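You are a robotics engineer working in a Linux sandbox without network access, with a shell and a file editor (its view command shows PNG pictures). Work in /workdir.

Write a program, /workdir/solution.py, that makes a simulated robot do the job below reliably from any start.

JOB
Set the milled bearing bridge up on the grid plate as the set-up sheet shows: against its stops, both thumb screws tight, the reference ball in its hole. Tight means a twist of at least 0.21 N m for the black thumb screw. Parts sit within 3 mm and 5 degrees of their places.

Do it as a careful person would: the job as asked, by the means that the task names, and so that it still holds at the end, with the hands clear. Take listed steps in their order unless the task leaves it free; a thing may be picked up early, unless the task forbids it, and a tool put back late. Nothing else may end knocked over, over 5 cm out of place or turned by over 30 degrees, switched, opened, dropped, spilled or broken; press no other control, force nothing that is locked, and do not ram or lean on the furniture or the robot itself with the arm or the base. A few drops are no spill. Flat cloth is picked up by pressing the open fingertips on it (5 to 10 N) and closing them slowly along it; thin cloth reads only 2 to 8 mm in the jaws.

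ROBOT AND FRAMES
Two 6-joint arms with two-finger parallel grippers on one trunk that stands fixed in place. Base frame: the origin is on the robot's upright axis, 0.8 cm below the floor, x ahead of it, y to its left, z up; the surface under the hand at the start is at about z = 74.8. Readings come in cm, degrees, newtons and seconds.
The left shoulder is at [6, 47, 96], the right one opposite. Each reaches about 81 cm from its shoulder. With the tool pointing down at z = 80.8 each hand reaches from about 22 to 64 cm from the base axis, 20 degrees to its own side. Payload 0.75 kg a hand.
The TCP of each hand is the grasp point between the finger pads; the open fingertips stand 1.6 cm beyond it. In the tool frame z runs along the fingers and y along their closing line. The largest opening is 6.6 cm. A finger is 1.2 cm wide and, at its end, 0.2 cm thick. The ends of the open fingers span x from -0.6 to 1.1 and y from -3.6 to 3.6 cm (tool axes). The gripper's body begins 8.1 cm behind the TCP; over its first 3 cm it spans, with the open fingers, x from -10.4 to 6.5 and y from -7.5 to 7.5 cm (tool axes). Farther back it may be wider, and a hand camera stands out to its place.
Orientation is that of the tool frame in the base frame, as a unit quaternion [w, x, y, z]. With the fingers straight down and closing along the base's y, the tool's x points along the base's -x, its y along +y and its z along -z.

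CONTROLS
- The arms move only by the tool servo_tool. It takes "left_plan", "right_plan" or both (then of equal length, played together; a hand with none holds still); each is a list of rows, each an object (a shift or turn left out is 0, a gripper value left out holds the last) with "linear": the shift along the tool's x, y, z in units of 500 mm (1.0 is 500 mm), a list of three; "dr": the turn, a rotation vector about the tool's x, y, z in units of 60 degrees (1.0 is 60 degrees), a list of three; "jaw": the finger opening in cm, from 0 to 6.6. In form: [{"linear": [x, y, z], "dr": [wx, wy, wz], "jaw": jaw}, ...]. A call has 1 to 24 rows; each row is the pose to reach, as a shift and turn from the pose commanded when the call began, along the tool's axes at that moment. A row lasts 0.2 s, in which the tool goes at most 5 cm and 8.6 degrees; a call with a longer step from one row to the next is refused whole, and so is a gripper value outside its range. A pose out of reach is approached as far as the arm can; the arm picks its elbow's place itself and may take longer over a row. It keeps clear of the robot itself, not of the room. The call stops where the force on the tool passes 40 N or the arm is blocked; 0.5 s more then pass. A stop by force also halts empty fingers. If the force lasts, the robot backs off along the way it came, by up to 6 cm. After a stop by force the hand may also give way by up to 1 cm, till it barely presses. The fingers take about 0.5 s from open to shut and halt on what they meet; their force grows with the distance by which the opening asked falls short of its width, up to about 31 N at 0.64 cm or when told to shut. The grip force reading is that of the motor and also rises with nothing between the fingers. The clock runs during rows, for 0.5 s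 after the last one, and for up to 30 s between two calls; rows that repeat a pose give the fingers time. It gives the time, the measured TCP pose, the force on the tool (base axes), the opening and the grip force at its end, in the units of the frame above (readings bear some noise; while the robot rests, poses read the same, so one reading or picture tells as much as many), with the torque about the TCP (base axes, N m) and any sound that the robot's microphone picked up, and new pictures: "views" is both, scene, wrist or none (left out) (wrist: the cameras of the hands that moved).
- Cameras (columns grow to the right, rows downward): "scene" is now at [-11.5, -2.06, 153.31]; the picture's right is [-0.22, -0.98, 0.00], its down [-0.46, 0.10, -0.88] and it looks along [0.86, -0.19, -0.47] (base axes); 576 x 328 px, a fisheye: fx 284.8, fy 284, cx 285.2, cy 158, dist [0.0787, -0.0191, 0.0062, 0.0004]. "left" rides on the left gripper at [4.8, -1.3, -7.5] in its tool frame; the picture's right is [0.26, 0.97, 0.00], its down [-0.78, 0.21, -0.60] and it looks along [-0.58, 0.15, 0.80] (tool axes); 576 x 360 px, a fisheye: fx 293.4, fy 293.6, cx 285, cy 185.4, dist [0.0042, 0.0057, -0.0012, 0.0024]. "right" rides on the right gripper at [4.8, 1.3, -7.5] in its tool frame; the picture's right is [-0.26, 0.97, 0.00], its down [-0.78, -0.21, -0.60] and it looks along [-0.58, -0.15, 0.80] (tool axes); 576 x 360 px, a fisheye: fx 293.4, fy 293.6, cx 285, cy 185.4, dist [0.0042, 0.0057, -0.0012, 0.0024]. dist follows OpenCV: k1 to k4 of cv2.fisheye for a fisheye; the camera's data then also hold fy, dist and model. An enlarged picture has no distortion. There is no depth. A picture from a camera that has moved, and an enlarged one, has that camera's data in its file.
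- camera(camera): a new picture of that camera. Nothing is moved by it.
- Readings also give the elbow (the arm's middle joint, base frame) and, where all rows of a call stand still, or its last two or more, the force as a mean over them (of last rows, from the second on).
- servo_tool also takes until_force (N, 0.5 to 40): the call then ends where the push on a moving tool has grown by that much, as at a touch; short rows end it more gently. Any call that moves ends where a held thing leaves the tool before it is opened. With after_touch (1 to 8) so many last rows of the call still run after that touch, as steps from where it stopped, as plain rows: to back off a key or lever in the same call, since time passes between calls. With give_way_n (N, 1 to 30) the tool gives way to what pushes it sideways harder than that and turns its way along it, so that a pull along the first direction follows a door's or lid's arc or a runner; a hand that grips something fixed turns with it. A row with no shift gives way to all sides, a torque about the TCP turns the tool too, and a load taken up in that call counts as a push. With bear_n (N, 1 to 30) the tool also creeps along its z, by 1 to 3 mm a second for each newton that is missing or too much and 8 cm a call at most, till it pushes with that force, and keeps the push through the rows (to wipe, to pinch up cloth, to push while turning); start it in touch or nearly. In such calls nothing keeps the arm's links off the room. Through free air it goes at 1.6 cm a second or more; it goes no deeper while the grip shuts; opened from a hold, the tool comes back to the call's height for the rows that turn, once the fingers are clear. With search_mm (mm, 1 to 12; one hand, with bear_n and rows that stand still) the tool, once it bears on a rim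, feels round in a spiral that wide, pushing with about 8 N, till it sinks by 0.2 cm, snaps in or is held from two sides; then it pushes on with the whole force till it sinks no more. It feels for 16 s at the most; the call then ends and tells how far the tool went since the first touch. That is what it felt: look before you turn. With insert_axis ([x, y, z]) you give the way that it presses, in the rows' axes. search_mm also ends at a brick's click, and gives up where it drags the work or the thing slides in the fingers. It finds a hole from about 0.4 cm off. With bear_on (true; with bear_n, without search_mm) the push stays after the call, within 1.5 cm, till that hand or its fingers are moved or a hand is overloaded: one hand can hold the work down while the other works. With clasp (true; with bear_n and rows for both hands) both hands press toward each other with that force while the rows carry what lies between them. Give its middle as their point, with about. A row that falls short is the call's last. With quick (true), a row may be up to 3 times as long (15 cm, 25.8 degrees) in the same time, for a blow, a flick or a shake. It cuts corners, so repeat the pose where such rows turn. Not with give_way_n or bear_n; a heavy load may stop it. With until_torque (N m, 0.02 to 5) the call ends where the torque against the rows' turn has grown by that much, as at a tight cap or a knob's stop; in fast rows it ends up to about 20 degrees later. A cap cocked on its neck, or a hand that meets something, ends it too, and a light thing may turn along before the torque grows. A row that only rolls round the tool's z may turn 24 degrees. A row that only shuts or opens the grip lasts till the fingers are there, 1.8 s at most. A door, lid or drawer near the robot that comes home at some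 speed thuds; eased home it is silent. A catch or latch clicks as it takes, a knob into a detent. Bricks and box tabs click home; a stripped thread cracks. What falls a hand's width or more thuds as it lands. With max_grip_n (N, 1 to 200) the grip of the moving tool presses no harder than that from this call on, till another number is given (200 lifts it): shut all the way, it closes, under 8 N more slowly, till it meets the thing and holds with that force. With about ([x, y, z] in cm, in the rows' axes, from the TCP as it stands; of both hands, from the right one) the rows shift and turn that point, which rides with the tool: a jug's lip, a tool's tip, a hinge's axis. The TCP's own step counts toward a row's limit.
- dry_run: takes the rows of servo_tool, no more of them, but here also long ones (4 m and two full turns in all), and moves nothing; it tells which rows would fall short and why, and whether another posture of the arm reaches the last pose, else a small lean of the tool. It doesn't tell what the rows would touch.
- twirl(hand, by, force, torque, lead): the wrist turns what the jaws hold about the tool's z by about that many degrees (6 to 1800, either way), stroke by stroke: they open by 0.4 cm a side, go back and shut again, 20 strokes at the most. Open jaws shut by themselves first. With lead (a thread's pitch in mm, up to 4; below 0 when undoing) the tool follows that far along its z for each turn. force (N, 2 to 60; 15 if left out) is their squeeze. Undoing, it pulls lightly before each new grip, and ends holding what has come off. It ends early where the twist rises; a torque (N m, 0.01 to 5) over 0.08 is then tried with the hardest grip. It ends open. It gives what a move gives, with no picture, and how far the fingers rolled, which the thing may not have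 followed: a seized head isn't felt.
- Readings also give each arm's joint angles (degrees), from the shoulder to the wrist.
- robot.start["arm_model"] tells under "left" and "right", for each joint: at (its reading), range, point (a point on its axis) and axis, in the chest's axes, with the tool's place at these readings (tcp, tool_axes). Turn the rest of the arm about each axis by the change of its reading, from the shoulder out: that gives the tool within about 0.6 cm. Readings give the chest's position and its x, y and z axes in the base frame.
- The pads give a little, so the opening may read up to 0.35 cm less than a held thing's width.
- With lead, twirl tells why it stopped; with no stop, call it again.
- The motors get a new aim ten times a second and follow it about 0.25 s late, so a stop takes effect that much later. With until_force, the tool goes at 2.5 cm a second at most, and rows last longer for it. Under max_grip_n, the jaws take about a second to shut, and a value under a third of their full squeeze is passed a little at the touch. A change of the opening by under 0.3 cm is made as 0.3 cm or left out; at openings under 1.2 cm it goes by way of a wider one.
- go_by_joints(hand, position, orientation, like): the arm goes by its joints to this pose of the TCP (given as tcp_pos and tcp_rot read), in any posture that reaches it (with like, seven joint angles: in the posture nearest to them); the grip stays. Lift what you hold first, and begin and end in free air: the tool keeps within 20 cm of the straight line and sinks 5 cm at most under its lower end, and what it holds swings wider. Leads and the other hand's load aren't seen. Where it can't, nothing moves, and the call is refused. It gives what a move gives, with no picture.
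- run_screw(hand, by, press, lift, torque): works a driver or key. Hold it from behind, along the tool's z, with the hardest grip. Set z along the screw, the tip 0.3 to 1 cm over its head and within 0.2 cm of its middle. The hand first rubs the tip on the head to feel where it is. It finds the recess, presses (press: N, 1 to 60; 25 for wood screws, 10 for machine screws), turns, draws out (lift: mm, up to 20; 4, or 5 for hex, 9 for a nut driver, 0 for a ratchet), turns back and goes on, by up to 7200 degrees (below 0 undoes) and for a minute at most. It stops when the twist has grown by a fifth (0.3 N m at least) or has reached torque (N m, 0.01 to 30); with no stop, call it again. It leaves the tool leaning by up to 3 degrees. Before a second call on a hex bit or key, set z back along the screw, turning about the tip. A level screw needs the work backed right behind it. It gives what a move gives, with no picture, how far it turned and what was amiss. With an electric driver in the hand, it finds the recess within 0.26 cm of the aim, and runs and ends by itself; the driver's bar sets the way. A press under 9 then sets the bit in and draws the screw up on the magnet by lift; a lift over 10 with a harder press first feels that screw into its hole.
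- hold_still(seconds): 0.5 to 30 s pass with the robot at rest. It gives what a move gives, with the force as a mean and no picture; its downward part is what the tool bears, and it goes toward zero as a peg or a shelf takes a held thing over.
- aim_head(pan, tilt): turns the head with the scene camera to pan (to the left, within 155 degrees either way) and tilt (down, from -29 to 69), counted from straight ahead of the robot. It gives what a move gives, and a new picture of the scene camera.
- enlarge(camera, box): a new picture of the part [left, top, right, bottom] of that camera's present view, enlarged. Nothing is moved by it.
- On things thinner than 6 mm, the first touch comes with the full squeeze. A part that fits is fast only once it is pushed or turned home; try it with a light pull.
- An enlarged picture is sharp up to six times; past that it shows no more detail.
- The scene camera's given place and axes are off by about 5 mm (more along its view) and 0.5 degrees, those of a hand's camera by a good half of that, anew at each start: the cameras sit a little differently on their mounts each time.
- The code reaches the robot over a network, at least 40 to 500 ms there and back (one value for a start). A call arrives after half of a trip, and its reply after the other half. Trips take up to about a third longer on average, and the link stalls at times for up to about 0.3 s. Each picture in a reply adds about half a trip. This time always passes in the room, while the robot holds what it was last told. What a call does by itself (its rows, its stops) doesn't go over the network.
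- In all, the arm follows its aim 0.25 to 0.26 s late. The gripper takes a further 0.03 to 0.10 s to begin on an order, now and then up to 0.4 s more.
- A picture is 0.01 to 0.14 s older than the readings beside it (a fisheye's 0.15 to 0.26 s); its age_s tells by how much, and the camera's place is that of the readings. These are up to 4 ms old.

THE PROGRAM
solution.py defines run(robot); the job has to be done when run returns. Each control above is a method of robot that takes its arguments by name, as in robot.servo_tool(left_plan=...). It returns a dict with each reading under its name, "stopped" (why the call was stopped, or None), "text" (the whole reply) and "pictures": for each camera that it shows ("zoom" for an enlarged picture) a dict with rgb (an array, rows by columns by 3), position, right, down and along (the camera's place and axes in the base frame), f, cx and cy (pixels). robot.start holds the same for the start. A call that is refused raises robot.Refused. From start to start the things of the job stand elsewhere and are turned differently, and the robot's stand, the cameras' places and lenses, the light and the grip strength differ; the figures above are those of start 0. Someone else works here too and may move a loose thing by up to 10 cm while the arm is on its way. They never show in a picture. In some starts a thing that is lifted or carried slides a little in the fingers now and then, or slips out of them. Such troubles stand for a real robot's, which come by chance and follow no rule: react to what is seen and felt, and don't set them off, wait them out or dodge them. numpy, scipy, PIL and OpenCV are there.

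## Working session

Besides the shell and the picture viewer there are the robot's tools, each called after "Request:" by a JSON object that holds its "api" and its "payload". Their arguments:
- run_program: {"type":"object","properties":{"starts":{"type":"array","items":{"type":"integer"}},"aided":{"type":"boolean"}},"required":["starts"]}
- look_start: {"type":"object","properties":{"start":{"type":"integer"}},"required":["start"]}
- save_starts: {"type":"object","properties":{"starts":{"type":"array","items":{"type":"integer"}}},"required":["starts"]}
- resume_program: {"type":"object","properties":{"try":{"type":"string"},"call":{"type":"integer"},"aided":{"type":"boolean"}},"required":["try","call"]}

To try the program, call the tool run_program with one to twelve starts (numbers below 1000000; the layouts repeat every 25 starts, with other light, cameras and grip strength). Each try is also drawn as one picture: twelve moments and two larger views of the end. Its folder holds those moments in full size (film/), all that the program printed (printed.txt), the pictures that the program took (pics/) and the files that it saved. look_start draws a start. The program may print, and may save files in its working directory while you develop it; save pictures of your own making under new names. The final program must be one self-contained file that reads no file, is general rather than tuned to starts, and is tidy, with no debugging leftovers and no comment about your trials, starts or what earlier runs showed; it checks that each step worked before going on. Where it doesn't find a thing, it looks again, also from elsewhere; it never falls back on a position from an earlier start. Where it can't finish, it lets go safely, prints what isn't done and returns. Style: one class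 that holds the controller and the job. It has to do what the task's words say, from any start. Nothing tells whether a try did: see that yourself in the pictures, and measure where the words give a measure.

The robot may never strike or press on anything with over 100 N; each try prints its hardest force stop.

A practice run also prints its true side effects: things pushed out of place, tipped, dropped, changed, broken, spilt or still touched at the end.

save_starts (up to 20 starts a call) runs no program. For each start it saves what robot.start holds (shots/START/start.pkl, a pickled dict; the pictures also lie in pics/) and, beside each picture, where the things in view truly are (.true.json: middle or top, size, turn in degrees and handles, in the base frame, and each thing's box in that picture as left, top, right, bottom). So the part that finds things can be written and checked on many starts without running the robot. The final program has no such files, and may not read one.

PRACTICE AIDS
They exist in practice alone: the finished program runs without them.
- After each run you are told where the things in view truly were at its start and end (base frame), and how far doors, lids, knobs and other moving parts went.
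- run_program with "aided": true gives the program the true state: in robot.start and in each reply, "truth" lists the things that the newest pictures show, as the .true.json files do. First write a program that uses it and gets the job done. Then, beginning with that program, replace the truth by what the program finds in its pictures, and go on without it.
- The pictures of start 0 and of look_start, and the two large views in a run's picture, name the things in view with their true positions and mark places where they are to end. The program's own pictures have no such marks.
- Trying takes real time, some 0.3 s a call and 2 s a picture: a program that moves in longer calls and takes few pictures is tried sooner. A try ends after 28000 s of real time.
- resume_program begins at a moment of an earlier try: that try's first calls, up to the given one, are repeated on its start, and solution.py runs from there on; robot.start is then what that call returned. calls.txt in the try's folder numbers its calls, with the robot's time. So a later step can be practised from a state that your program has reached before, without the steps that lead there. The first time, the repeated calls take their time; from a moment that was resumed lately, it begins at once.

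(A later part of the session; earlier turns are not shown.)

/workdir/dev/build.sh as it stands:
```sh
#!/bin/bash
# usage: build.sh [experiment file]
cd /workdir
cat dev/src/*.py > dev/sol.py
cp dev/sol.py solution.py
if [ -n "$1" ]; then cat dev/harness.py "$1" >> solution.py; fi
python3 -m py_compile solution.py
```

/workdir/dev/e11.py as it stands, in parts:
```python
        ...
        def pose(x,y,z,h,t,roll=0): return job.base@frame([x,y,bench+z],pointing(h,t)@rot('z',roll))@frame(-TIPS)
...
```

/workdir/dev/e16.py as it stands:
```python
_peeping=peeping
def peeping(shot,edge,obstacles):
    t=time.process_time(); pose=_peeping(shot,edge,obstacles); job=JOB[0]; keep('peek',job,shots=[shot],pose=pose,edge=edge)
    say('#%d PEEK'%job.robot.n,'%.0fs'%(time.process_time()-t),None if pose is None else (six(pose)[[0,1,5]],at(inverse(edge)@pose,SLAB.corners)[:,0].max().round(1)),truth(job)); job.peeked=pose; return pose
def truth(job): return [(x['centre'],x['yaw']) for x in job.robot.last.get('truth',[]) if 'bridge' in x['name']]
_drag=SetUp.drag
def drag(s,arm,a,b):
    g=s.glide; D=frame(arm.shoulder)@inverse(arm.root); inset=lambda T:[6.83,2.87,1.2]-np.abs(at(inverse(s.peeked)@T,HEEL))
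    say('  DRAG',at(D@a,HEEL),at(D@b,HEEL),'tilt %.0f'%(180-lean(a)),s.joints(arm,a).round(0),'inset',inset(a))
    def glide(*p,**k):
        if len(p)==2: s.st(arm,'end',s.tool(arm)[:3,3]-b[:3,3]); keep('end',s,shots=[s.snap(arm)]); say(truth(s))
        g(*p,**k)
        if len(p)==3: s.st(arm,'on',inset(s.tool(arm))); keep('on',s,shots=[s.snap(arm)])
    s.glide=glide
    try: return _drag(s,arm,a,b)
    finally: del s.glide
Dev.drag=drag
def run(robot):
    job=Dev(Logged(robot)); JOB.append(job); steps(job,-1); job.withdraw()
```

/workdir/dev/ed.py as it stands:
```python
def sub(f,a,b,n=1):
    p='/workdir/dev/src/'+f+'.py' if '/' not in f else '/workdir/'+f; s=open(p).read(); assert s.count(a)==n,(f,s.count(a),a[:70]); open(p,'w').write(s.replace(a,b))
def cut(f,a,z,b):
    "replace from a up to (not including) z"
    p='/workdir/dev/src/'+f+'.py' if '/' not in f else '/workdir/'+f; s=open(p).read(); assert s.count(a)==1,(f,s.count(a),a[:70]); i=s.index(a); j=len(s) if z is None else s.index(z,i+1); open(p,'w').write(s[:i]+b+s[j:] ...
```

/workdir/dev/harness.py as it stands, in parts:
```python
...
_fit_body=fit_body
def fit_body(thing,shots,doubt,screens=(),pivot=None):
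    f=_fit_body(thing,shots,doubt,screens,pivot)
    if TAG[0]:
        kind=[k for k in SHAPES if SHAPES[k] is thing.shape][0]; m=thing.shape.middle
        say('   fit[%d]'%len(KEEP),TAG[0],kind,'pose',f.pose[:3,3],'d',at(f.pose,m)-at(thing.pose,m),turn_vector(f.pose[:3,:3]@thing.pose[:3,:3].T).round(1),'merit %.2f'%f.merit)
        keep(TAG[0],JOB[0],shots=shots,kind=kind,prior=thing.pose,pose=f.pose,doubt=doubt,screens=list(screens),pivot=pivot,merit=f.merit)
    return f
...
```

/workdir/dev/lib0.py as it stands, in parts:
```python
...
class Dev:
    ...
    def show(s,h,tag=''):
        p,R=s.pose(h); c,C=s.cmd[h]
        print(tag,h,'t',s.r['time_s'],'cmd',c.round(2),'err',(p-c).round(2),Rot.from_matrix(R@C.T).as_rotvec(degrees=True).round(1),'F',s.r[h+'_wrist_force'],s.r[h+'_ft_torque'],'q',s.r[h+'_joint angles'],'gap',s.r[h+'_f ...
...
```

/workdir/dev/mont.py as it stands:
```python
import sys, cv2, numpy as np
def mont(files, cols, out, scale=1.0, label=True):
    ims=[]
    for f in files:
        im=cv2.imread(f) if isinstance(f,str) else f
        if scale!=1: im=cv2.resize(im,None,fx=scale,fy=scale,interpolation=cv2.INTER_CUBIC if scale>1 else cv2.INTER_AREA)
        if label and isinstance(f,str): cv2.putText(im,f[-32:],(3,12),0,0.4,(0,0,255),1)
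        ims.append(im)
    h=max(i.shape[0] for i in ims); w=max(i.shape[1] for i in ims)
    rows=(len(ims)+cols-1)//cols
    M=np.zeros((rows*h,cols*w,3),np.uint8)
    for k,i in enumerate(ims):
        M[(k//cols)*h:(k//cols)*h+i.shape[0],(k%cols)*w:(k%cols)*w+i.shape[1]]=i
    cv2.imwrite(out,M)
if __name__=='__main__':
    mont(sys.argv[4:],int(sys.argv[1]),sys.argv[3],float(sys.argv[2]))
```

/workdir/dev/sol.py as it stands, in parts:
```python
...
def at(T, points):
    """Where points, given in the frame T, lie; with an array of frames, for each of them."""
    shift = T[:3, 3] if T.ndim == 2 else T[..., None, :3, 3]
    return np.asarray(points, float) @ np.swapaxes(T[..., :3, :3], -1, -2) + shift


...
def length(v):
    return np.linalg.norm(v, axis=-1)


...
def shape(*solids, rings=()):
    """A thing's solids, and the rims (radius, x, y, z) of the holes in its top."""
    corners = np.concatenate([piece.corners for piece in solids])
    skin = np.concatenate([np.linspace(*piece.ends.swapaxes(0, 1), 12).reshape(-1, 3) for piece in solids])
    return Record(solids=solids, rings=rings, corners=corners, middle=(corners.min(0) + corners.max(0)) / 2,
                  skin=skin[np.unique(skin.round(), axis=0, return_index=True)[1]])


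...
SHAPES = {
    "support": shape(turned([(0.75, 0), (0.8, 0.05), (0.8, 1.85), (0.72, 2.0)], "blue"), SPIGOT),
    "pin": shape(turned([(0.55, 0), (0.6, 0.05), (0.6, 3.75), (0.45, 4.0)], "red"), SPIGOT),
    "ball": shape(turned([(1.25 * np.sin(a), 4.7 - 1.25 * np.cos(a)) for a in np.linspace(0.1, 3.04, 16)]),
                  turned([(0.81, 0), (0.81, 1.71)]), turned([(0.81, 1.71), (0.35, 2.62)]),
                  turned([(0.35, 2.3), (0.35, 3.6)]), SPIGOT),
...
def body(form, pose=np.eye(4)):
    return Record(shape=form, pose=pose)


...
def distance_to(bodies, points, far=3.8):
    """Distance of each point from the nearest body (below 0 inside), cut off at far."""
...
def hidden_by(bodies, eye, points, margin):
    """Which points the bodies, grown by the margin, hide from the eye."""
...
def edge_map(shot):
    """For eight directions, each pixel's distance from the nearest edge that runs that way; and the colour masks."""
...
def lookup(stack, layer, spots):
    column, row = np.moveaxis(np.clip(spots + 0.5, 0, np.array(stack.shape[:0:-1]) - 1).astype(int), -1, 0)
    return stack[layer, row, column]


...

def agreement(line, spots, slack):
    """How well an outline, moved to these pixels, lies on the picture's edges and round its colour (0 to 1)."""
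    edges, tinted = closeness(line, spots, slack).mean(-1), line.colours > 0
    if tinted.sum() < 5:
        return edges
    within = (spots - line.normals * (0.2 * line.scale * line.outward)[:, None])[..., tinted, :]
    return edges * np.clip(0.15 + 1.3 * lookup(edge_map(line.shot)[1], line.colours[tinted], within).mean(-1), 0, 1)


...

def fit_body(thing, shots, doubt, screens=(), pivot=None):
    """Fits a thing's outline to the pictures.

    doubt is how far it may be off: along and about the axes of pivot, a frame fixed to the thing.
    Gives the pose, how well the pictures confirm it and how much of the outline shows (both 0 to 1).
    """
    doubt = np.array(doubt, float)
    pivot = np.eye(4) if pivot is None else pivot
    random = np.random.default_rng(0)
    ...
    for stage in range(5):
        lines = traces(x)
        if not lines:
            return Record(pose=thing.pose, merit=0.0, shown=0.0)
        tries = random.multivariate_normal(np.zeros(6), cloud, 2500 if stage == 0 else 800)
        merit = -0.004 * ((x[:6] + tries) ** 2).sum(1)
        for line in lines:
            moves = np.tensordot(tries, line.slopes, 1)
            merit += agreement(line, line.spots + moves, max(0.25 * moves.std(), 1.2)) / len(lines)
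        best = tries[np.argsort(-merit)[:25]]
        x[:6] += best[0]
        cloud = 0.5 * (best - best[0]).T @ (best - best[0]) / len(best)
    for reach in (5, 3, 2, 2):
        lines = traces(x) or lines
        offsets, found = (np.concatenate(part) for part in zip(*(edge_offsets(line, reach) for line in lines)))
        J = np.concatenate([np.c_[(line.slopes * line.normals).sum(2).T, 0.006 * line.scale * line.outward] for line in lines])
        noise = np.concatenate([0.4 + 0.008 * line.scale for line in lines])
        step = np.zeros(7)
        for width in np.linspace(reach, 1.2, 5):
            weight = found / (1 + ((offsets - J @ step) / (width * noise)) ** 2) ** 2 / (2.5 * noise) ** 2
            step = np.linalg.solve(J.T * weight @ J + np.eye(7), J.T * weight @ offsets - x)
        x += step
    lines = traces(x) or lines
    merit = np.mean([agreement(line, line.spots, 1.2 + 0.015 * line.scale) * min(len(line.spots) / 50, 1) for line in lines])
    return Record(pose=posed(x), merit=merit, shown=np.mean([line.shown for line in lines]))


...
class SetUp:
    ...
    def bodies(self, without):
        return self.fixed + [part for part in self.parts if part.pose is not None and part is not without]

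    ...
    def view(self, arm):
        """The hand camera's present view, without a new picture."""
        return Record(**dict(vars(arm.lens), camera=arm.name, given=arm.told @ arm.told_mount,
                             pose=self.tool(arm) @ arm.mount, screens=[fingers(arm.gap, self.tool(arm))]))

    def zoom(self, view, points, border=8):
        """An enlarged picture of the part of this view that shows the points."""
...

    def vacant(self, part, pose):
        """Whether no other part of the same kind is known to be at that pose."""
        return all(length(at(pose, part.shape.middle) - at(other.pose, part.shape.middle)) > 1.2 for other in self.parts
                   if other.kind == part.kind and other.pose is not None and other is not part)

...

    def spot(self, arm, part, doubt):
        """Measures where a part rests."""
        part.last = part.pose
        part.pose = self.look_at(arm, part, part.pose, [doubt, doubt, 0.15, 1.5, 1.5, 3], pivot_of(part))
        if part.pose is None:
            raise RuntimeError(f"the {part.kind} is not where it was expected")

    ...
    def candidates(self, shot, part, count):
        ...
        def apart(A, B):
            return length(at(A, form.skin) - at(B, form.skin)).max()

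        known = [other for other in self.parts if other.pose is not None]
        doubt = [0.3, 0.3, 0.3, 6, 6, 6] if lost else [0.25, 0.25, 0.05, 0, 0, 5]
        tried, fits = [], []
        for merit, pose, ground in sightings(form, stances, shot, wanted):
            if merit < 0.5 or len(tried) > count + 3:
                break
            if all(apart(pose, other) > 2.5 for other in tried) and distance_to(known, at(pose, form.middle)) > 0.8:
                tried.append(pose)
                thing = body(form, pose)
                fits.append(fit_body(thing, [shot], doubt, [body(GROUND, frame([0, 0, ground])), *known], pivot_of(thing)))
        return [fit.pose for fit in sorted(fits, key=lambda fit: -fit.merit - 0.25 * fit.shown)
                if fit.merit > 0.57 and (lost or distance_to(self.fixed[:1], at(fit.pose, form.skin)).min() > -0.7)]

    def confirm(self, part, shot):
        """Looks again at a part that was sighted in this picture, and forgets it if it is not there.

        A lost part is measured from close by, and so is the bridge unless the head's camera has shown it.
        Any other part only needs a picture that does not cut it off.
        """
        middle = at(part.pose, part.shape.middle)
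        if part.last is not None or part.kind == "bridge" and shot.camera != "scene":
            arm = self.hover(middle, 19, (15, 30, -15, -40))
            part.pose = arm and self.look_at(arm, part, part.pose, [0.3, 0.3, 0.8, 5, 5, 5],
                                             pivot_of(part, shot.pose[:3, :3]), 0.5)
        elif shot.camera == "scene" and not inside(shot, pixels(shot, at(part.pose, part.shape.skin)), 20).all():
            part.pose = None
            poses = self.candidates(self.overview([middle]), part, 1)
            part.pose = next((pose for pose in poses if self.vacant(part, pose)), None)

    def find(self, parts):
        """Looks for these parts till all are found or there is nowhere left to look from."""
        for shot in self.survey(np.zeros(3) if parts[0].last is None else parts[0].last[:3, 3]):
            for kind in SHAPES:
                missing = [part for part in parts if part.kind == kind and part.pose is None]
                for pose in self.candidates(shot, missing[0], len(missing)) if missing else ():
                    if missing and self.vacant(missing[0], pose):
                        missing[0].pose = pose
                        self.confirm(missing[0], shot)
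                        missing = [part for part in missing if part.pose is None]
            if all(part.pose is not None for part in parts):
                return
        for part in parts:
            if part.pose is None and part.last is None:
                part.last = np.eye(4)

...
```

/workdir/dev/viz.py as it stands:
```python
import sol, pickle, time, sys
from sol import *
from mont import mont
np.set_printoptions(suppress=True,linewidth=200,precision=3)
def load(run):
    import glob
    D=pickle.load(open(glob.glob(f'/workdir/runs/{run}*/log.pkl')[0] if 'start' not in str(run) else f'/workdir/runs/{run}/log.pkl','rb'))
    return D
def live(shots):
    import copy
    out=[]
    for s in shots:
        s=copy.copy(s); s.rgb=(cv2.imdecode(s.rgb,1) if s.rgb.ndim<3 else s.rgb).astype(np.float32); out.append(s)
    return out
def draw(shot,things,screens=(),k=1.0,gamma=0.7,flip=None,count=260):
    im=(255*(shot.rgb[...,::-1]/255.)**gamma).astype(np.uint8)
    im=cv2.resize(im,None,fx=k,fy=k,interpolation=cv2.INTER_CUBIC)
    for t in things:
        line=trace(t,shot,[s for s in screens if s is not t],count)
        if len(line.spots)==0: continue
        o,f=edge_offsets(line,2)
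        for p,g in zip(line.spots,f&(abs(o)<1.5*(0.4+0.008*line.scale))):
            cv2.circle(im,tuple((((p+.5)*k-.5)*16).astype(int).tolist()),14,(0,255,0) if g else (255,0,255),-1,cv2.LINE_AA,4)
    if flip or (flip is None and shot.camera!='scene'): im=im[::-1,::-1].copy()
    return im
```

```bash
cd /workdir/dev && rm -rf src_v7 && cp -r src src_v7 && python3 - <<'E'
from ed import *
sub('40_fit','''def agreement(line, spots, slack):
    """How well an outline, moved to these pixels, lies on the picture's edges and round its colour (0 to 1)."""''','''def agreement(line, spots, slack, sheen=False):
    """How well an outline, moved to these pixels, lies on the picture's edges and round its colour (0 to 1).

    With sheen, as the hands' cameras see it from close by, less of the colour has to show.
    """''')
sub('40_fit','''    return edges * np.clip(0.15 + 1.3 * lookup(edge_map(line.shot)[1], line.colours[tinted], within).mean(-1), 0, 1)''','''    coloured = lookup(edge_map(line.shot)[1], line.colours[tinted], within).mean(-1)
    return edges * np.clip(0.15 + (2.4 if sheen else 1.3) * coloured, 0, 1)''')
sub('40_fit','def fit_body(thing, shots, doubt, screens=(), pivot=None):','def fit_body(thing, shots, doubt, screens=(), pivot=None, sheen=False):')
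sub('40_fit','max(0.25 * moves.std(), 1.2)) / len(lines)','max(0.25 * moves.std(), 1.2), sheen) / len(lines)')
sub('40_fit','''    merit = np.mean([agreement(line, line.spots, 1.2 + 0.015 * line.scale) * min(len(line.spots) / 50, 1) for line in lines])''','''    merit = np.mean([agreement(line, line.spots, 1.2 + 0.015 * line.scale, sheen) * min(len(line.spots) / 50, 1)
                     for line in lines])''')
cut('60_see','    def vacant(self','    def spot(self','''    def vacant(self, part, pose, shot):
        """Whether what the picture shows at that pose is none of the other known parts of this kind."""
        twins = [other for other in self.parts if other.kind == part.kind and other.pose is not None and other is not part]
        eye, middle = shot.pose[:3, 3], part.shape.middle
        in_line = hidden_by(twins, eye, 2 * at(pose, part.shape.skin) - eye, 0.3).mean()
        return in_line < 0.8 and all(length(at(pose, middle) - at(twin.pose, middle)) > 1.2 for twin in twins)

    def look_at(self, arm, part, pose, doubt, pivot, sure=0.42):
        """The pose, near the expected one, in which the hand's camera shows the part; None if it does not."""
        shot = self.zoom(self.view(arm), at(pose, part.shape.skin), 8 + 40 * max(doubt[:3]))
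        best, plain = None, 1.3 if part.kind in ("support", "pin") else 1       # plain shapes have to fit better
        for width in (1, 2.5, 1.5):
            fit = fit_body(body(part.shape, best.pose if width == 1.5 else pose), [shot], width * np.array(doubt),
                           self.bodies(part), pivot, sheen=True)
            if best is None or fit.merit > best.merit + 0.02:
                best = fit
            if best.merit > 0.68 * plain:
                break
        return best.pose if best.merit > sure * plain and self.vacant(part, best.pose, shot) else None

''')
sub('60_see','part.pose = next((pose for pose in poses if self.vacant(part, pose)), None)','part.pose = next((pose for pose in poses if self.vacant(part, pose, shot)), None)')
sub('60_see','if missing and self.vacant(missing[0], pose):','if missing and self.vacant(missing[0], pose, shot):')
sub('dev/harness.py','''def fit_body(thing,shots,doubt,screens=(),pivot=None):
    f=_fit_body(thing,shots,doubt,screens,pivot)''','''def fit_body(thing,shots,doubt,screens=(),pivot=None,sheen=False):
    f=_fit_body(thing,shots,doubt,screens,pivot,sheen)''')
E
cat src/*.py > sol.py; cat > /tmp/v3.py <<'E'
import sys,glob; sys.path.insert(0,'/workdir/dev')
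from viz import *
# how far do the stored parts lie in line with each other from the head camera
for path in sorted(glob.glob('/workdir/runs/04[0-9]*/log.pkl')+glob.glob('/workdir/runs/050*/log.pkl')+glob.glob('/workdir/runs/03[0-9]*/log.pkl')):
    try:
        S=pickle.load(open(path,'rb'))['state']; eye=S['scene'].pose[:3,3]
    except Exception as e: continue
    w=[]
    for p in S['parts']:
        if getattr(p,'home',None) is None: continue
        tw=[body(SHAPES[o.kind],o.home) for o in S['parts'] if o is not p and o.kind==p.kind and o.home is not None]
        w.append((hidden_by(tw,eye,2*at(p.home,SHAPES[p.kind].skin)-eye,0.3).mean().round(2),p.kind))
    if w and max(w)[0]>0.25: print(path.split('/')[-2],max(w),end='; ')
E
time python3 /tmp/v3.py
```

```text
real	0m4.741s
user	0m4.013s
sys	0m0.752s
```

```bash
cd /workdir/dev && sed -i 's/max(w)\[0\]>0.25/max(w)[0]>0.1/' /tmp/v3.py && python3 /tmp/v3.py | cut -c1-600; python3 - <<'E'
from ed import *
sub('60_see','''            if all(apart(pose, other) > 2.5 for other in tried) and distance_to(known, at(pose, form.middle)) > 0.8:
''','''            if (all(apart(pose, other) > 2.5 for other in tried) and distance_to(known, at(pose, form.middle)) > 0.8
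                    and self.vacant(part, pose, shot)):
''')
E
cd .. && bash dev/build.sh dev/e16.py && echo built
```

```text
048_start34 (np.float64(0.12), 'clamp'); 049_start34 (np.float64(0.12), 'clamp'); 050_start34 (np.float64(0.12), 'clamp'); 
built
```

Request:
{"api": "run_program", "payload": {"starts": [310,318,319,320,321,322,323,324,325,326,327,328], "aided": true}}

```text
start 310: the program ran to its end; ended at 1438 s after 643 calls; force stops 0; side effects: none; picture: runs/051_start310/film.png
truly, at the start (base frame, cm): blue support middle [50.6, 28.6, 76.9], turned -85.0 degrees; red stop pin middle [50.9, 24.5, 77.8], turned -85.0 degrees; blue support middle [51.3, 20.3, 76.9], turned -85.0 degrees; red stop pin middle [55.3, 29.1, 77.8], turned -85.0 degrees; blue support middle [55.7, 24.9, 76.9], turned -85.0 degrees; red stop pin middle [56.1, 20.7, 77.8], turned -85.0 degrees; reference ball middle [56.5, 16.5, 78.8], turned -85.0 degrees; milled bearing bridge middle [37.1, -31.0, 76.2], turned -74.0 degrees; yellow clamp middle [59.4, -28.3, 78.0], turned -85.0 degrees; yellow clamp middle [64.8, -27.8, 78.0], turned -85.0 degrees; black thumb screw middle [60.4, -39.6, 78.8], turned -85.0 degrees; black thumb screw middle [65.8, -39.1, 78.8], turned -85.0 degrees
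truly, at the end (base frame, cm): blue support middle [53.8, -3.5, 77.1], turned -149.0 degrees; red stop pin middle [53.3, 2.5, 78.1], turned -147.0 degrees; reference ball middle [63.9, -14.6, 79.0], turned -114.0 degrees; milled bearing bridge middle [56.6, -4.6, 80.2], turned -85.0 degrees; yellow clamp middle [56.2, 3.5, 78.1], turned -86.0 degrees; yellow clamp middle [57.7, -12.9, 78.1], turned 98.0 degrees; black thumb screw middle [57.7, -12.2, 79.5], turned -81.0 degrees; black thumb screw middle [56.3, 2.7, 79.5], turned -122.0 degrees

start 318: the program ran to its end; ended at 1410 s after 610 calls; force stops 0; side effects: none; picture: runs/051_start318/film.png
truly, at the start (base frame, cm): blue support middle [51.7, 30.0, 75.9], turned -82.0 degrees; red stop pin middle [52.3, 25.9, 76.8], turned -82.0 degrees; red stop pin middle [56.4, 30.7, 76.8], turned -82.0 degrees; blue support middle [57.0, 26.5, 75.9], turned -82.0 degrees; red stop pin middle [57.6, 22.3, 76.8], turned -82.0 degrees; reference ball middle [58.1, 18.2, 77.9], turned -82.0 degrees; milled bearing bridge middle [49.4, -27.0, 75.2], turned -39.0 degrees; yellow clamp middle [63.0, -26.4, 77.0], turned -82.0 degrees; yellow clamp middle [68.3, -25.7, 77.0], turned -82.0 degrees; black thumb screw middle [64.5, -37.7, 77.8], turned -82.0 degrees; black thumb screw middle [69.9, -37.0, 77.8], turned -82.0 degrees; set-up sheet middle [82.3, 26.1, 86.9], turned -75.0 degrees
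truly, at the end (base frame, cm): blue support middle [56.4, -1.9, 76.1], turned -50.0 degrees; red stop pin middle [55.6, 4.1, 77.1], turned -60.0 degrees; red stop pin middle [62.0, 1.8, 77.1], turned -58.0 degrees; reference ball middle [66.9, -12.6, 78.1], turned -102.0 degrees; milled bearing bridge middle [59.1, -3.0, 79.2], turned -83.0 degrees; yellow clamp middle [58.4, 5.1, 77.2], turned -83.0 degrees; yellow clamp middle [60.6, -11.2, 77.2], turned 100.0 degrees; black thumb screw middle [58.6, 4.4, 78.6], turned -129.0 degrees; black thumb screw middle [60.6, -10.5, 78.6], turned -98.0 degrees

start 319: the program ran to its end; ended at 1480 s after 643 calls; force stops 0; side effects: none; picture: runs/051_start319/film.png
truly, at the start (base frame, cm): blue support middle [50.7, 27.5, 76.9], turned -85.0 degrees; red stop pin middle [51.0, 23.3, 77.9], turned -85.0 degrees; blue support middle [51.4, 19.2, 76.9], turned -85.0 degrees; red stop pin middle [55.4, 27.9, 77.9], turned -85.0 degrees; blue support middle [55.8, 23.7, 76.9], turned -85.0 degrees; red stop pin middle [56.1, 19.5, 77.9], turned -85.0 degrees; reference ball middle [56.5, 15.4, 78.9], turned -85.0 degrees; milled bearing bridge middle [49.4, -38.1, 76.3], turned -60.0 degrees; yellow clamp middle [59.1, -29.4, 78.0], turned -85.0 degrees; yellow clamp middle [64.5, -29.0, 78.0], turned -85.0 degrees; black thumb screw middle [60.0, -40.7, 78.8], turned -85.0 degrees
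truly, at the end (base frame, cm): blue support middle [53.7, -4.6, 77.1], turned -146.0 degrees; red stop pin middle [53.2, 1.4, 78.2], turned -136.0 degrees; reference ball middle [63.7, -15.8, 79.1], turned -85.0 degrees; milled bearing bridge middle [56.4, -5.8, 80.3], turned -86.0 degrees; yellow clamp middle [56.2, 2.3, 78.2], turned -85.0 degrees; yellow clamp middle [57.6, -14.1, 78.2], turned 93.0 degrees; black thumb screw middle [57.5, -13.4, 79.6], turned -95.0 degrees; black thumb screw middle [56.2, 1.6, 79.6], turned -127.0 degrees

start 320: the program ran to its end; ended at 27 s after 13 calls; force stops 0; side effects: none; picture: runs/051_start320/film.png
truly, at the start (base frame, cm): red stop pin middle [51.8, -31.2, 77.7], turned -137.0 degrees; reference ball middle [48.7, -34.1, 78.7], turned -137.0 degrees; yellow clamp middle [15.2, -63.9, 77.8], turned -137.0 degrees; yellow clamp middle [18.9, -67.8, 77.8], turned -137.0 degrees; black thumb screw middle [6.9, -71.6, 78.6], turned -137.0 degrees; black thumb screw middle [10.6, -75.6, 78.6], turned -137.0 degrees; leaflet middle [31.3, -85.2, 87.7], turned -124.0 degrees
truly, at the end (base frame, cm): reference ball middle [48.7, -34.1, 78.7], turned -137.0 degrees; yellow clamp middle [15.2, -63.9, 77.8], turned -137.0 degrees; yellow clamp middle [18.9, -67.8, 77.8], turned -137.0 degrees; black thumb screw middle [6.9, -71.6, 78.6], turned -137.0 degrees; black thumb screw middle [10.6, -75.6, 78.6], turned -137.0 degrees; leaflet middle [31.3, -85.2, 87.7], turned -124.0 degrees
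Traceback (most recent call last):
  File "solution.py", line 1749, in steps
    if first<0: job.prepare(); say('plate',six(inverse(job.base)),[len(a.views) for a in job.arms]); checkpoint(job,'p')
                ~~~~~~~~~~~^^
  File "solution.py", line 1618, in prepare
    raise RuntimeError("neither hand's camera found the plate")
RuntimeError: neither hand's camera found the plate

start 321: the program ran to its end; ended at 1723 s after 684 calls; force stops 4, the hardest at 40 N; side effects: none; picture: runs/051_start321/film.png
truly, at the start (base frame, cm): blue support middle [47.8, 35.0, 76.1], turned -77.0 degrees; red stop pin middle [48.8, 30.9, 77.1], turned -77.0 degrees; blue support middle [49.7, 26.8, 76.1], turned -77.0 degrees; red stop pin middle [52.5, 36.1, 77.1], turned -77.0 degrees; blue support middle [53.4, 32.0, 76.1], turned -77.0 degrees; red stop pin middle [54.4, 27.9, 77.1], turned -77.0 degrees; reference ball middle [55.3, 23.8, 78.1], turned -77.0 degrees; milled bearing bridge middle [45.5, -18.0, 75.5], turned -84.0 degrees; yellow clamp middle [64.3, -20.1, 77.2], turned -77.0 degrees; yellow clamp middle [69.6, -18.9, 77.2], turned -77.0 degrees; black thumb screw middle [72.1, -30.0, 78.0], turned -77.0 degrees
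truly, at the end (base frame, cm): blue support middle [55.4, 3.6, 76.3], turned -43.0 degrees; red stop pin middle [54.1, 9.5, 77.3], turned -114.0 degrees; reference ball middle [67.0, -6.1, 78.3], turned -115.0 degrees; milled bearing bridge middle [58.3, 2.7, 79.4], turned -76.0 degrees; yellow clamp middle [56.9, 10.9, 77.4], turned -76.0 degrees; yellow clamp middle [60.5, -5.2, 77.4], turned 105.0 degrees; black thumb screw middle [57.0, 10.1, 78.8], turned -84.0 degrees; black thumb screw middle [60.4, -4.5, 78.8], turned -74.0 degrees

start 322: the program ran to its end; ended at 1345 s after 576 calls; force stops 0; side effects: none; picture: runs/051_start322/film.png
truly, at the start (base frame, cm): blue support middle [48.2, 33.5, 75.7], turned -80.0 degrees; red stop pin middle [48.9, 29.3, 76.6], turned -80.0 degrees; blue support middle [49.6, 25.2, 75.7], turned -80.0 degrees; red stop pin middle [52.9, 34.3, 76.6], turned -80.0 degrees; blue support middle [53.6, 30.1, 75.7], turned -80.0 degrees; red stop pin middle [54.4, 26.0, 76.6], turned -80.0 degrees; reference ball middle [55.1, 21.9, 77.7], turned -80.0 degrees; milled bearing bridge middle [43.0, -21.1, 75.0], turned -85.0 degrees; yellow clamp middle [61.8, -22.5, 76.8], turned -80.0 degrees; yellow clamp middle [67.1, -21.6, 76.8], turned -80.0 degrees; black thumb screw middle [63.7, -33.7, 77.6], turned -80.0 degrees; black thumb screw middle [69.0, -32.7, 77.6], turned -80.0 degrees
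truly, at the end (base frame, cm): blue support middle [54.1, 1.7, 75.9], turned -51.0 degrees; red stop pin middle [53.1, 7.7, 76.9], turned -127.0 degrees; reference ball middle [65.1, -8.5, 77.9], turned -104.0 degrees; milled bearing bridge middle [57.0, 0.9, 79.0], turned -80.0 degrees; yellow clamp middle [58.7, -7.4, 77.0], turned 102.0 degrees; yellow clamp middle [56.0, 8.9, 77.0], turned -80.0 degrees; black thumb screw middle [58.7, -6.6, 78.4], turned -55.0 degrees; black thumb screw middle [56.1, 8.1, 78.4], turned -63.0 degrees

start 323: the program ran to its end; ended at 1536 s after 710 calls; force stops 0; side effects: none; picture: runs/051_start323/film.png
truly, at the start (base frame, cm): blue support middle [54.7, 25.6, 75.8], turned -90.0 degrees; red stop pin middle [54.7, 21.4, 76.7], turned -90.0 degrees; red stop pin middle [59.5, 25.6, 76.7], turned -90.0 degrees; blue support middle [59.5, 21.4, 75.8], turned -90.0 degrees; reference ball middle [59.6, 13.0, 77.7], turned -90.0 degrees; milled bearing bridge middle [39.2, -35.4, 75.1], turned -110.0 degrees; yellow clamp middle [58.6, -31.8, 76.8], turned -90.0 degrees; yellow clamp middle [64.0, -31.8, 76.8], turned -90.0 degrees; black thumb screw middle [58.7, -43.2, 77.6], turned -90.0 degrees; black thumb screw middle [64.1, -43.1, 77.6], turned -90.0 degrees; set-up sheet middle [77.1, 15.0, 86.8], turned -81.0 degrees
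truly, at the end (base frame, cm): blue support middle [55.2, -6.7, 76.0], turned -92.0 degrees; red stop pin middle [55.2, -0.7, 76.9], turned -60.0 degrees; reference ball middle [64.3, -18.6, 77.9], turned -112.0 degrees; milled bearing bridge middle [57.8, -8.2, 79.1], turned -90.0 degrees; yellow clamp middle [58.3, 0.1, 77.0], turned -89.0 degrees; yellow clamp middle [58.2, -16.4, 77.0], turned 93.0 degrees; black thumb screw middle [58.3, -15.7, 78.4], turned -116.0 degrees; black thumb screw middle [58.2, -0.7, 78.4], turned -116.0 degrees

start 324: the program ran to its end; ended at 1400 s after 602 calls; force stops 0; side effects: none; picture: runs/051_start324/film.png
truly, at the start (base frame, cm): blue support middle [48.8, 31.3, 75.6], turned -81.0 degrees; red stop pin middle [49.4, 27.2, 76.6], turned -81.0 degrees; blue support middle [50.1, 23.0, 75.6], turned -81.0 degrees; red stop pin middle [53.6, 32.0, 76.6], turned -81.0 degrees; blue support middle [54.2, 27.9, 75.6], turned -81.0 degrees; red stop pin middle [54.8, 23.7, 76.6], turned -81.0 degrees; reference ball middle [55.4, 19.6, 77.6], turned -81.0 degrees; milled bearing bridge middle [45.2, -25.6, 74.9], turned -82.0 degrees; yellow clamp middle [61.0, -24.9, 76.7], turned -81.0 degrees; yellow clamp middle [66.3, -24.1, 76.7], turned -81.0 degrees; black thumb screw middle [62.7, -36.2, 77.5], turned -81.0 degrees; set-up sheet middle [73.4, 23.5, 86.6], turned -77.0 degrees
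truly, at the end (base frame, cm): blue support middle [54.0, -0.6, 75.8], turned -57.0 degrees; red stop pin middle [53.1, 5.4, 76.8], turned -101.0 degrees; red stop pin middle [59.6, 3.3, 76.8], turned -61.0 degrees; reference ball middle [64.7, -11.1, 77.8], turned -133.0 degrees; milled bearing bridge middle [56.8, -1.5, 78.9], turned -82.0 degrees; yellow clamp middle [58.3, -9.7, 76.9], turned 101.0 degrees; yellow clamp middle [56.0, 6.6, 76.9], turned -81.0 degrees; black thumb screw middle [58.3, -9.0, 78.3], turned -117.0 degrees; black thumb screw middle [56.1, 5.8, 78.3], turned -116.0 degrees

start 325: the program ran to its end; ended at 207 s after 74 calls; force stops 0; side effects: none; picture: runs/051_start325/film.png
truly, at the start (base frame, cm): blue support middle [49.9, 17.1, 76.4], turned -76.0 degrees; red stop pin middle [51.0, 13.0, 77.4], turned -76.0 degrees; blue support middle [52.0, 8.9, 76.4], turned -76.0 degrees; red stop pin middle [54.6, 18.3, 77.4], turned -76.0 degrees; blue support middle [55.6, 14.2, 76.4], turned -76.0 degrees; red stop pin middle [56.7, 10.1, 77.4], turned -76.0 degrees; reference ball middle [57.7, 6.1, 78.4], turned -76.0 degrees; milled bearing bridge middle [54.8, -47.0, 75.8], turned -102.0 degrees; yellow clamp middle [67.9, -37.6, 77.5], turned -76.0 degrees; yellow clamp middle [73.1, -36.3, 77.5], turned -76.0 degrees; black thumb screw middle [75.9, -47.3, 78.3], turned -76.0 degrees
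truly, at the end (base frame, cm): blue support middle [60.5, -10.4, 76.6], turned -129.0 degrees; red stop pin middle [56.7, 10.1, 77.4], turned -76.0 degrees; reference ball middle [57.7, 6.1, 78.4], turned -76.0 degrees; milled bearing bridge middle [54.8, -47.0, 75.8], turned -102.0 degrees; yellow clamp middle [67.9, -37.6, 77.5], turned -76.0 degrees; yellow clamp middle [73.1, -36.3, 77.5], turned -76.0 degrees; black thumb screw middle [70.7, -48.6, 78.3], turned -76.0 degrees; black thumb screw middle [75.9, -47.3, 78.3], turned -76.0 degrees
Traceback (most recent call last):
  File "solution.py", line 1751, in steps
    job.step(SHEET[k][0],SHEET[k][2]); checkpoint(job,k)
    ~~~~~~~~^^^^^^^^^^^^^^^^^^^^^^^^^
  File "solution.py", line 1609, in step
    raise RuntimeError(f"no {kind} was found that a hand can bring to its place")
RuntimeError: no support was found that a hand can bring to its place

start 326: the program ran to its end; ended at 1414 s after 647 calls; force stops 0; side effects: none; picture: runs/051_start326/film.png
truly, at the start (base frame, cm): blue support middle [49.4, 29.9, 77.2], turned -83.0 degrees; red stop pin middle [49.9, 25.8, 78.1], turned -83.0 degrees; blue support middle [50.5, 21.6, 77.2], turned -83.0 degrees; red stop pin middle [54.2, 30.5, 78.1], turned -83.0 degrees; reference ball middle [55.7, 18.0, 79.1], turned -83.0 degrees; milled bearing bridge middle [47.7, -35.0, 76.5], turned -89.0 degrees; yellow clamp middle [60.3, -26.6, 78.3], turned -83.0 degrees; yellow clamp middle [65.6, -25.9, 78.3], turned -83.0 degrees; black thumb screw middle [61.7, -37.8, 79.1], turned -83.0 degrees; black thumb screw middle [67.0, -37.2, 79.1], turned -83.0 degrees; set-up sheet middle [76.9, 23.3, 88.2], turned -83.0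 degrees
truly, at the end (base frame, cm): red stop pin middle [53.1, 4.0, 78.4], turned -105.0 degrees; reference ball middle [64.3, -12.8, 79.3], turned -120.0 degrees; milled bearing bridge middle [56.6, -3.1, 80.5], turned -83.0 degrees; yellow clamp middle [55.9, 5.0, 78.4], turned -84.0 degrees; yellow clamp middle [58.0, -11.3, 78.4], turned 98.0 degrees; black thumb screw middle [57.9, -10.6, 79.8], turned -82.0 degrees; black thumb screw middle [56.1, 4.3, 79.8], turned -35.0 degrees

start 327: the program ran to its end; ended at 1326 s after 628 calls; force stops 0; side effects: none; picture: runs/051_start327/film.png
truly, at the start (base frame, cm): blue support middle [49.4, 29.2, 77.1], turned -82.0 degrees; red stop pin middle [50.0, 25.1, 78.1], turned -82.0 degrees; blue support middle [50.5, 20.9, 77.1], turned -82.0 degrees; red stop pin middle [54.2, 29.9, 78.1], turned -82.0 degrees; blue support middle [54.7, 25.7, 77.1], turned -82.0 degrees; reference ball middle [55.8, 17.4, 79.1], turned -82.0 degrees; milled bearing bridge middle [45.4, -33.7, 76.5], turned -49.0 degrees; yellow clamp middle [60.7, -27.2, 78.2], turned -82.0 degrees; yellow clamp middle [66.0, -26.5, 78.2], turned -82.0 degrees; black thumb screw middle [62.2, -38.5, 79.0], turned -82.0 degrees; black thumb screw middle [67.5, -37.8, 79.0], turned -82.0 degrees; set-up sheet middle [79.9, 23.7, 88.1], turned -68.0 degrees
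truly, at the end (base frame, cm): blue support middle [54.1, -2.7, 77.3], turned -141.0 degrees; red stop pin middle [53.3, 3.2, 78.3], turned -130.0 degrees; reference ball middle [64.6, -13.4, 79.3], turned -113.0 degrees; milled bearing bridge middle [56.7, -4.0, 80.4], turned -83.0 degrees; yellow clamp middle [56.2, 4.3, 78.4], turned -81.0 degrees; yellow clamp middle [58.3, -12.0, 78.4], turned 100.0 degrees; black thumb screw middle [58.3, -11.3, 79.8], turned -89.0 degrees; black thumb screw middle [56.3, 3.6, 79.8], turned -103.0 degrees

start 328: the program ran to its end; ended at 1422 s after 631 calls; force stops 0; side effects: none; picture: runs/051_start328/film.png
truly, at the start (base frame, cm): blue support middle [46.1, 35.6, 75.4], turned -77.0 degrees; red stop pin middle [47.1, 31.5, 76.4], turned -77.0 degrees; blue support middle [48.1, 27.4, 75.4], turned -77.0 degrees; red stop pin middle [50.8, 36.7, 76.4], turned -77.0 degrees; blue support middle [51.8, 32.6, 75.4], turned -77.0 degrees; red stop pin middle [52.7, 28.5, 76.4], turned -77.0 degrees; reference ball middle [53.7, 24.5, 77.4], turned -77.0 degrees; milled bearing bridge middle [41.0, -17.5, 74.7], turned -94.0 degrees; yellow clamp middle [63.0, -19.4, 76.5], turned -77.0 degrees; yellow clamp middle [68.2, -18.2, 76.5], turned -77.0 degrees; black thumb screw middle [65.6, -30.5, 77.3], turned -77.0 degrees; black thumb screw middle [70.8, -29.2, 77.3], turned -77.0 degrees; set-up sheet middle [74.4, 32.4, 86.4], turned -62.0 degrees
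truly, at the end (base frame, cm): blue support middle [54.0, 4.3, 75.6], turned -47.0 degrees; red stop pin middle [52.6, 10.1, 76.6], turned -134.0 degrees; red stop pin middle [59.1, 8.6, 76.6], turned -54.0 degrees; reference ball middle [65.5, -5.3, 77.6], turned -97.0 degrees; milled bearing bridge middle [56.6, 3.3, 78.7], turned -76.0 degrees; yellow clamp middle [55.3, 11.5, 76.7], turned -77.0 degrees; yellow clamp middle [59.1, -4.5, 76.7], turned 105.0 degrees; black thumb screw middle [55.5, 10.8, 78.1], turned -66.0 degrees; black thumb screw middle [59.0, -3.8, 78.1], turned -78.0 degrees
```

```bash
cd /workdir && cut -c1-220 runs/051_start325/trace.txt; echo; cut -c1-220 runs/051_start320/trace.txt; grep -h -B3 TROUBLE runs/051_start321/trace.txt | cut -c1-220; grep -c TROUBLE runs/051*/trace.txt
```

```text
  #47 found scene clamp 1s [21.5  5.7 -0.3  0.   0.  -0.3] [21.4  0.3 -0.3  0.   0.  -2.6]
  #48 found scene clamp 1s [21.5  5.8 -0.3  0.   0.  -0.3] [21.5  0.4 -0.3  0.   0.  -0.1]
  #49 found scene clamp 1s [21.5  0.3 -0.3  0.   0.  -0.3]
  #50 found scene support 0s [-25.4  -3.3  -0.3   0.    0.   -0.9] [-33.8  -3.4  -0.3   0.    0.   -0.8] [-29.6   1.5  -0.3   0.    0.   -0.1]
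  #50 found scene pin 0s [-33.8   1.4  -0.3   0.    0.   -0.9] [-29.6  -3.4  -0.3   0.    0.   -0.1] [-25.4   1.4  -0.3   0.    0.    3.3]
  #50 found scene ball 0s [-21.2   1.4  -0.3   0.    0.   -0.2]
  #51 found scene screw 0s [35.   5.7  3.4  0.   0.  -0.6] [35.   0.3  3.4  0.   0.  -0.2]
  #51 found scene bridge 2s [ 29.5 -14.7  -2.1   0.    0.  -26.1] [ 29.5 -14.7  -2.1   0.    0.  -26.2]
plate [ 61.96 -14.47  76.72   0.     0.   -75.61] [3, 7]
CHECKPOINT p call 51 t 129.3
#51 TAKE support right tilt 45 width 1.6 cost 4.6 [-25.4  -3.3  -0.3   0.    0.   -0.9]
   fit[0] spot support pose [-25.4   -3.38  -0.35] d [-0.01 -0.03 -0.04] [ 0.3 -0.1  1. ] merit 0.94
  #57 settle [-0.05 -0.09 -0.27] turn [-0.4 -0.1 -0.1] q [ 50.  64.  45.   7.  27. -10.] gap 3.0 F [-8. 12. -2.]
  #58 sink [ 0.01 -0.03  0.12] gap 3.0 F [-9. 13. -3.]
  #59 jaws 0 [ 0.13  0.11 -0.03] gap 1.44 F [-10.  15.  -0.]
#60 PUT support [-4.5  0.   0.   0.   0.   0. ]
   grid (25, 0.16) shift [-0.05  0.01  0.1 ]
   fit[1] hand support pose [-4.52  0.11  2.83] d [ 0.07 -0.05  0.04] [ 4.  -1.   0.1] merit 0.93
  #66 settle [ 0.06 -0.17  0.  ] [ 0.06 -0.01 -0.11] turn [-0.3 -0.1  0. ] q [ 41.  54.  63. -44.  36.  67.] gap 1.44 F [-2.  6. -2.]
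  #67 dip 0.93 [-0.06 -0.11 -0.55] tip [-4.56 -0.02 -0.05] gap 1.44 F [ 3. -7.  3.]
  #68 dip 0.70 [ 0.05 -0.05 -0.48] tip [-4.5  -0.08 -0.53] gap 1.44 F [-6. 10. -2.]
  #69 jaws 3.0 [-0.04 -0.03 -0.04] gap 3.06 F [ 3. -5.  1.]
   fit[2] spot support pose [-4.58  0.01  0.08] d [-0.08  0.    0.08] [ 0.3 -0.   1.1] merit 0.96
CHECKPOINT 0 call 71 t 189.5
{'go_by_joints': [10, 10.1], 'aim_head': [1, 1.8], 'enlarge': [9, 9.3], 'servo_tool': [36, 67.5], 'camera': [15, 15.3]} cpu 50

{'go_by_joints': [3, 9.2], 'aim_head': [2, 8.1], 'enlarge': [3, 6.0], 'servo_tool': [1, 7.3], 'camera': [1, 1.5]} cpu 5
  #220 jaws 0 [ 0.01 -0.02 -0.02] gap 4.34 F [19. 13. -0.]
#221 PUT bridge [-0.  -0.5  2.   0.   0.   0. ]
   !!#222 servo_tool stopped in row 7 (left hand): the force on the tool passed its limit a []
#222 TROUBLE RuntimeError: the left arm was stopped: stopped in row 7 (left hand): the force on the tool passed its limit at 40 N (the readings are from after the stop); the commanded pose is now the measured one
   !!#223 servo_tool stopped in row 7 (left hand): the force on the tool passed its limit a []
#223 TROUBLE RuntimeError: the left arm was stopped: stopped in row 7 (left hand): the force on the tool passed its limit at 40 N (the readings are from after the stop); the commanded pose is now the measured one
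   !!#224 servo_tool stopped in row 7 (left hand): the force on the tool passed its limit a []
#224 TROUBLE RuntimeError: the left arm was stopped: stopped in row 7 (left hand): the force on the tool passed its limit at 40 N (the readings are from after the stop); the commanded pose is now the measured one
--
  #238 sink [-0.12 -0.03 -0.12] gap 5.8 F [-9. -9. -2.]
  #239 jaws 0 [0.01 0.09 0.02] gap 4.33 F [-1. -0. -0.]
   !!#240 servo_tool stopped in row 7 (left hand): the force on the tool passed its limit a []
#240 TROUBLE RuntimeError: the left arm was stopped: stopped in row 7 (left hand): the force on the tool passed its limit at 40 N (the readings are from after the stop); the commanded pose is now the measured one
runs/051_start310/trace.txt:0
runs/051_start318/trace.txt:0
runs/051_start319/trace.txt:1
runs/051_start320/trace.txt:0
runs/051_start321/trace.txt:4
runs/051_start322/trace.txt:0
runs/051_start323/trace.txt:1
runs/051_start324/trace.txt:0
runs/051_start325/trace.txt:0
runs/051_start326/trace.txt:2
runs/051_start327/trace.txt:1
runs/051_start328/trace.txt:1
```

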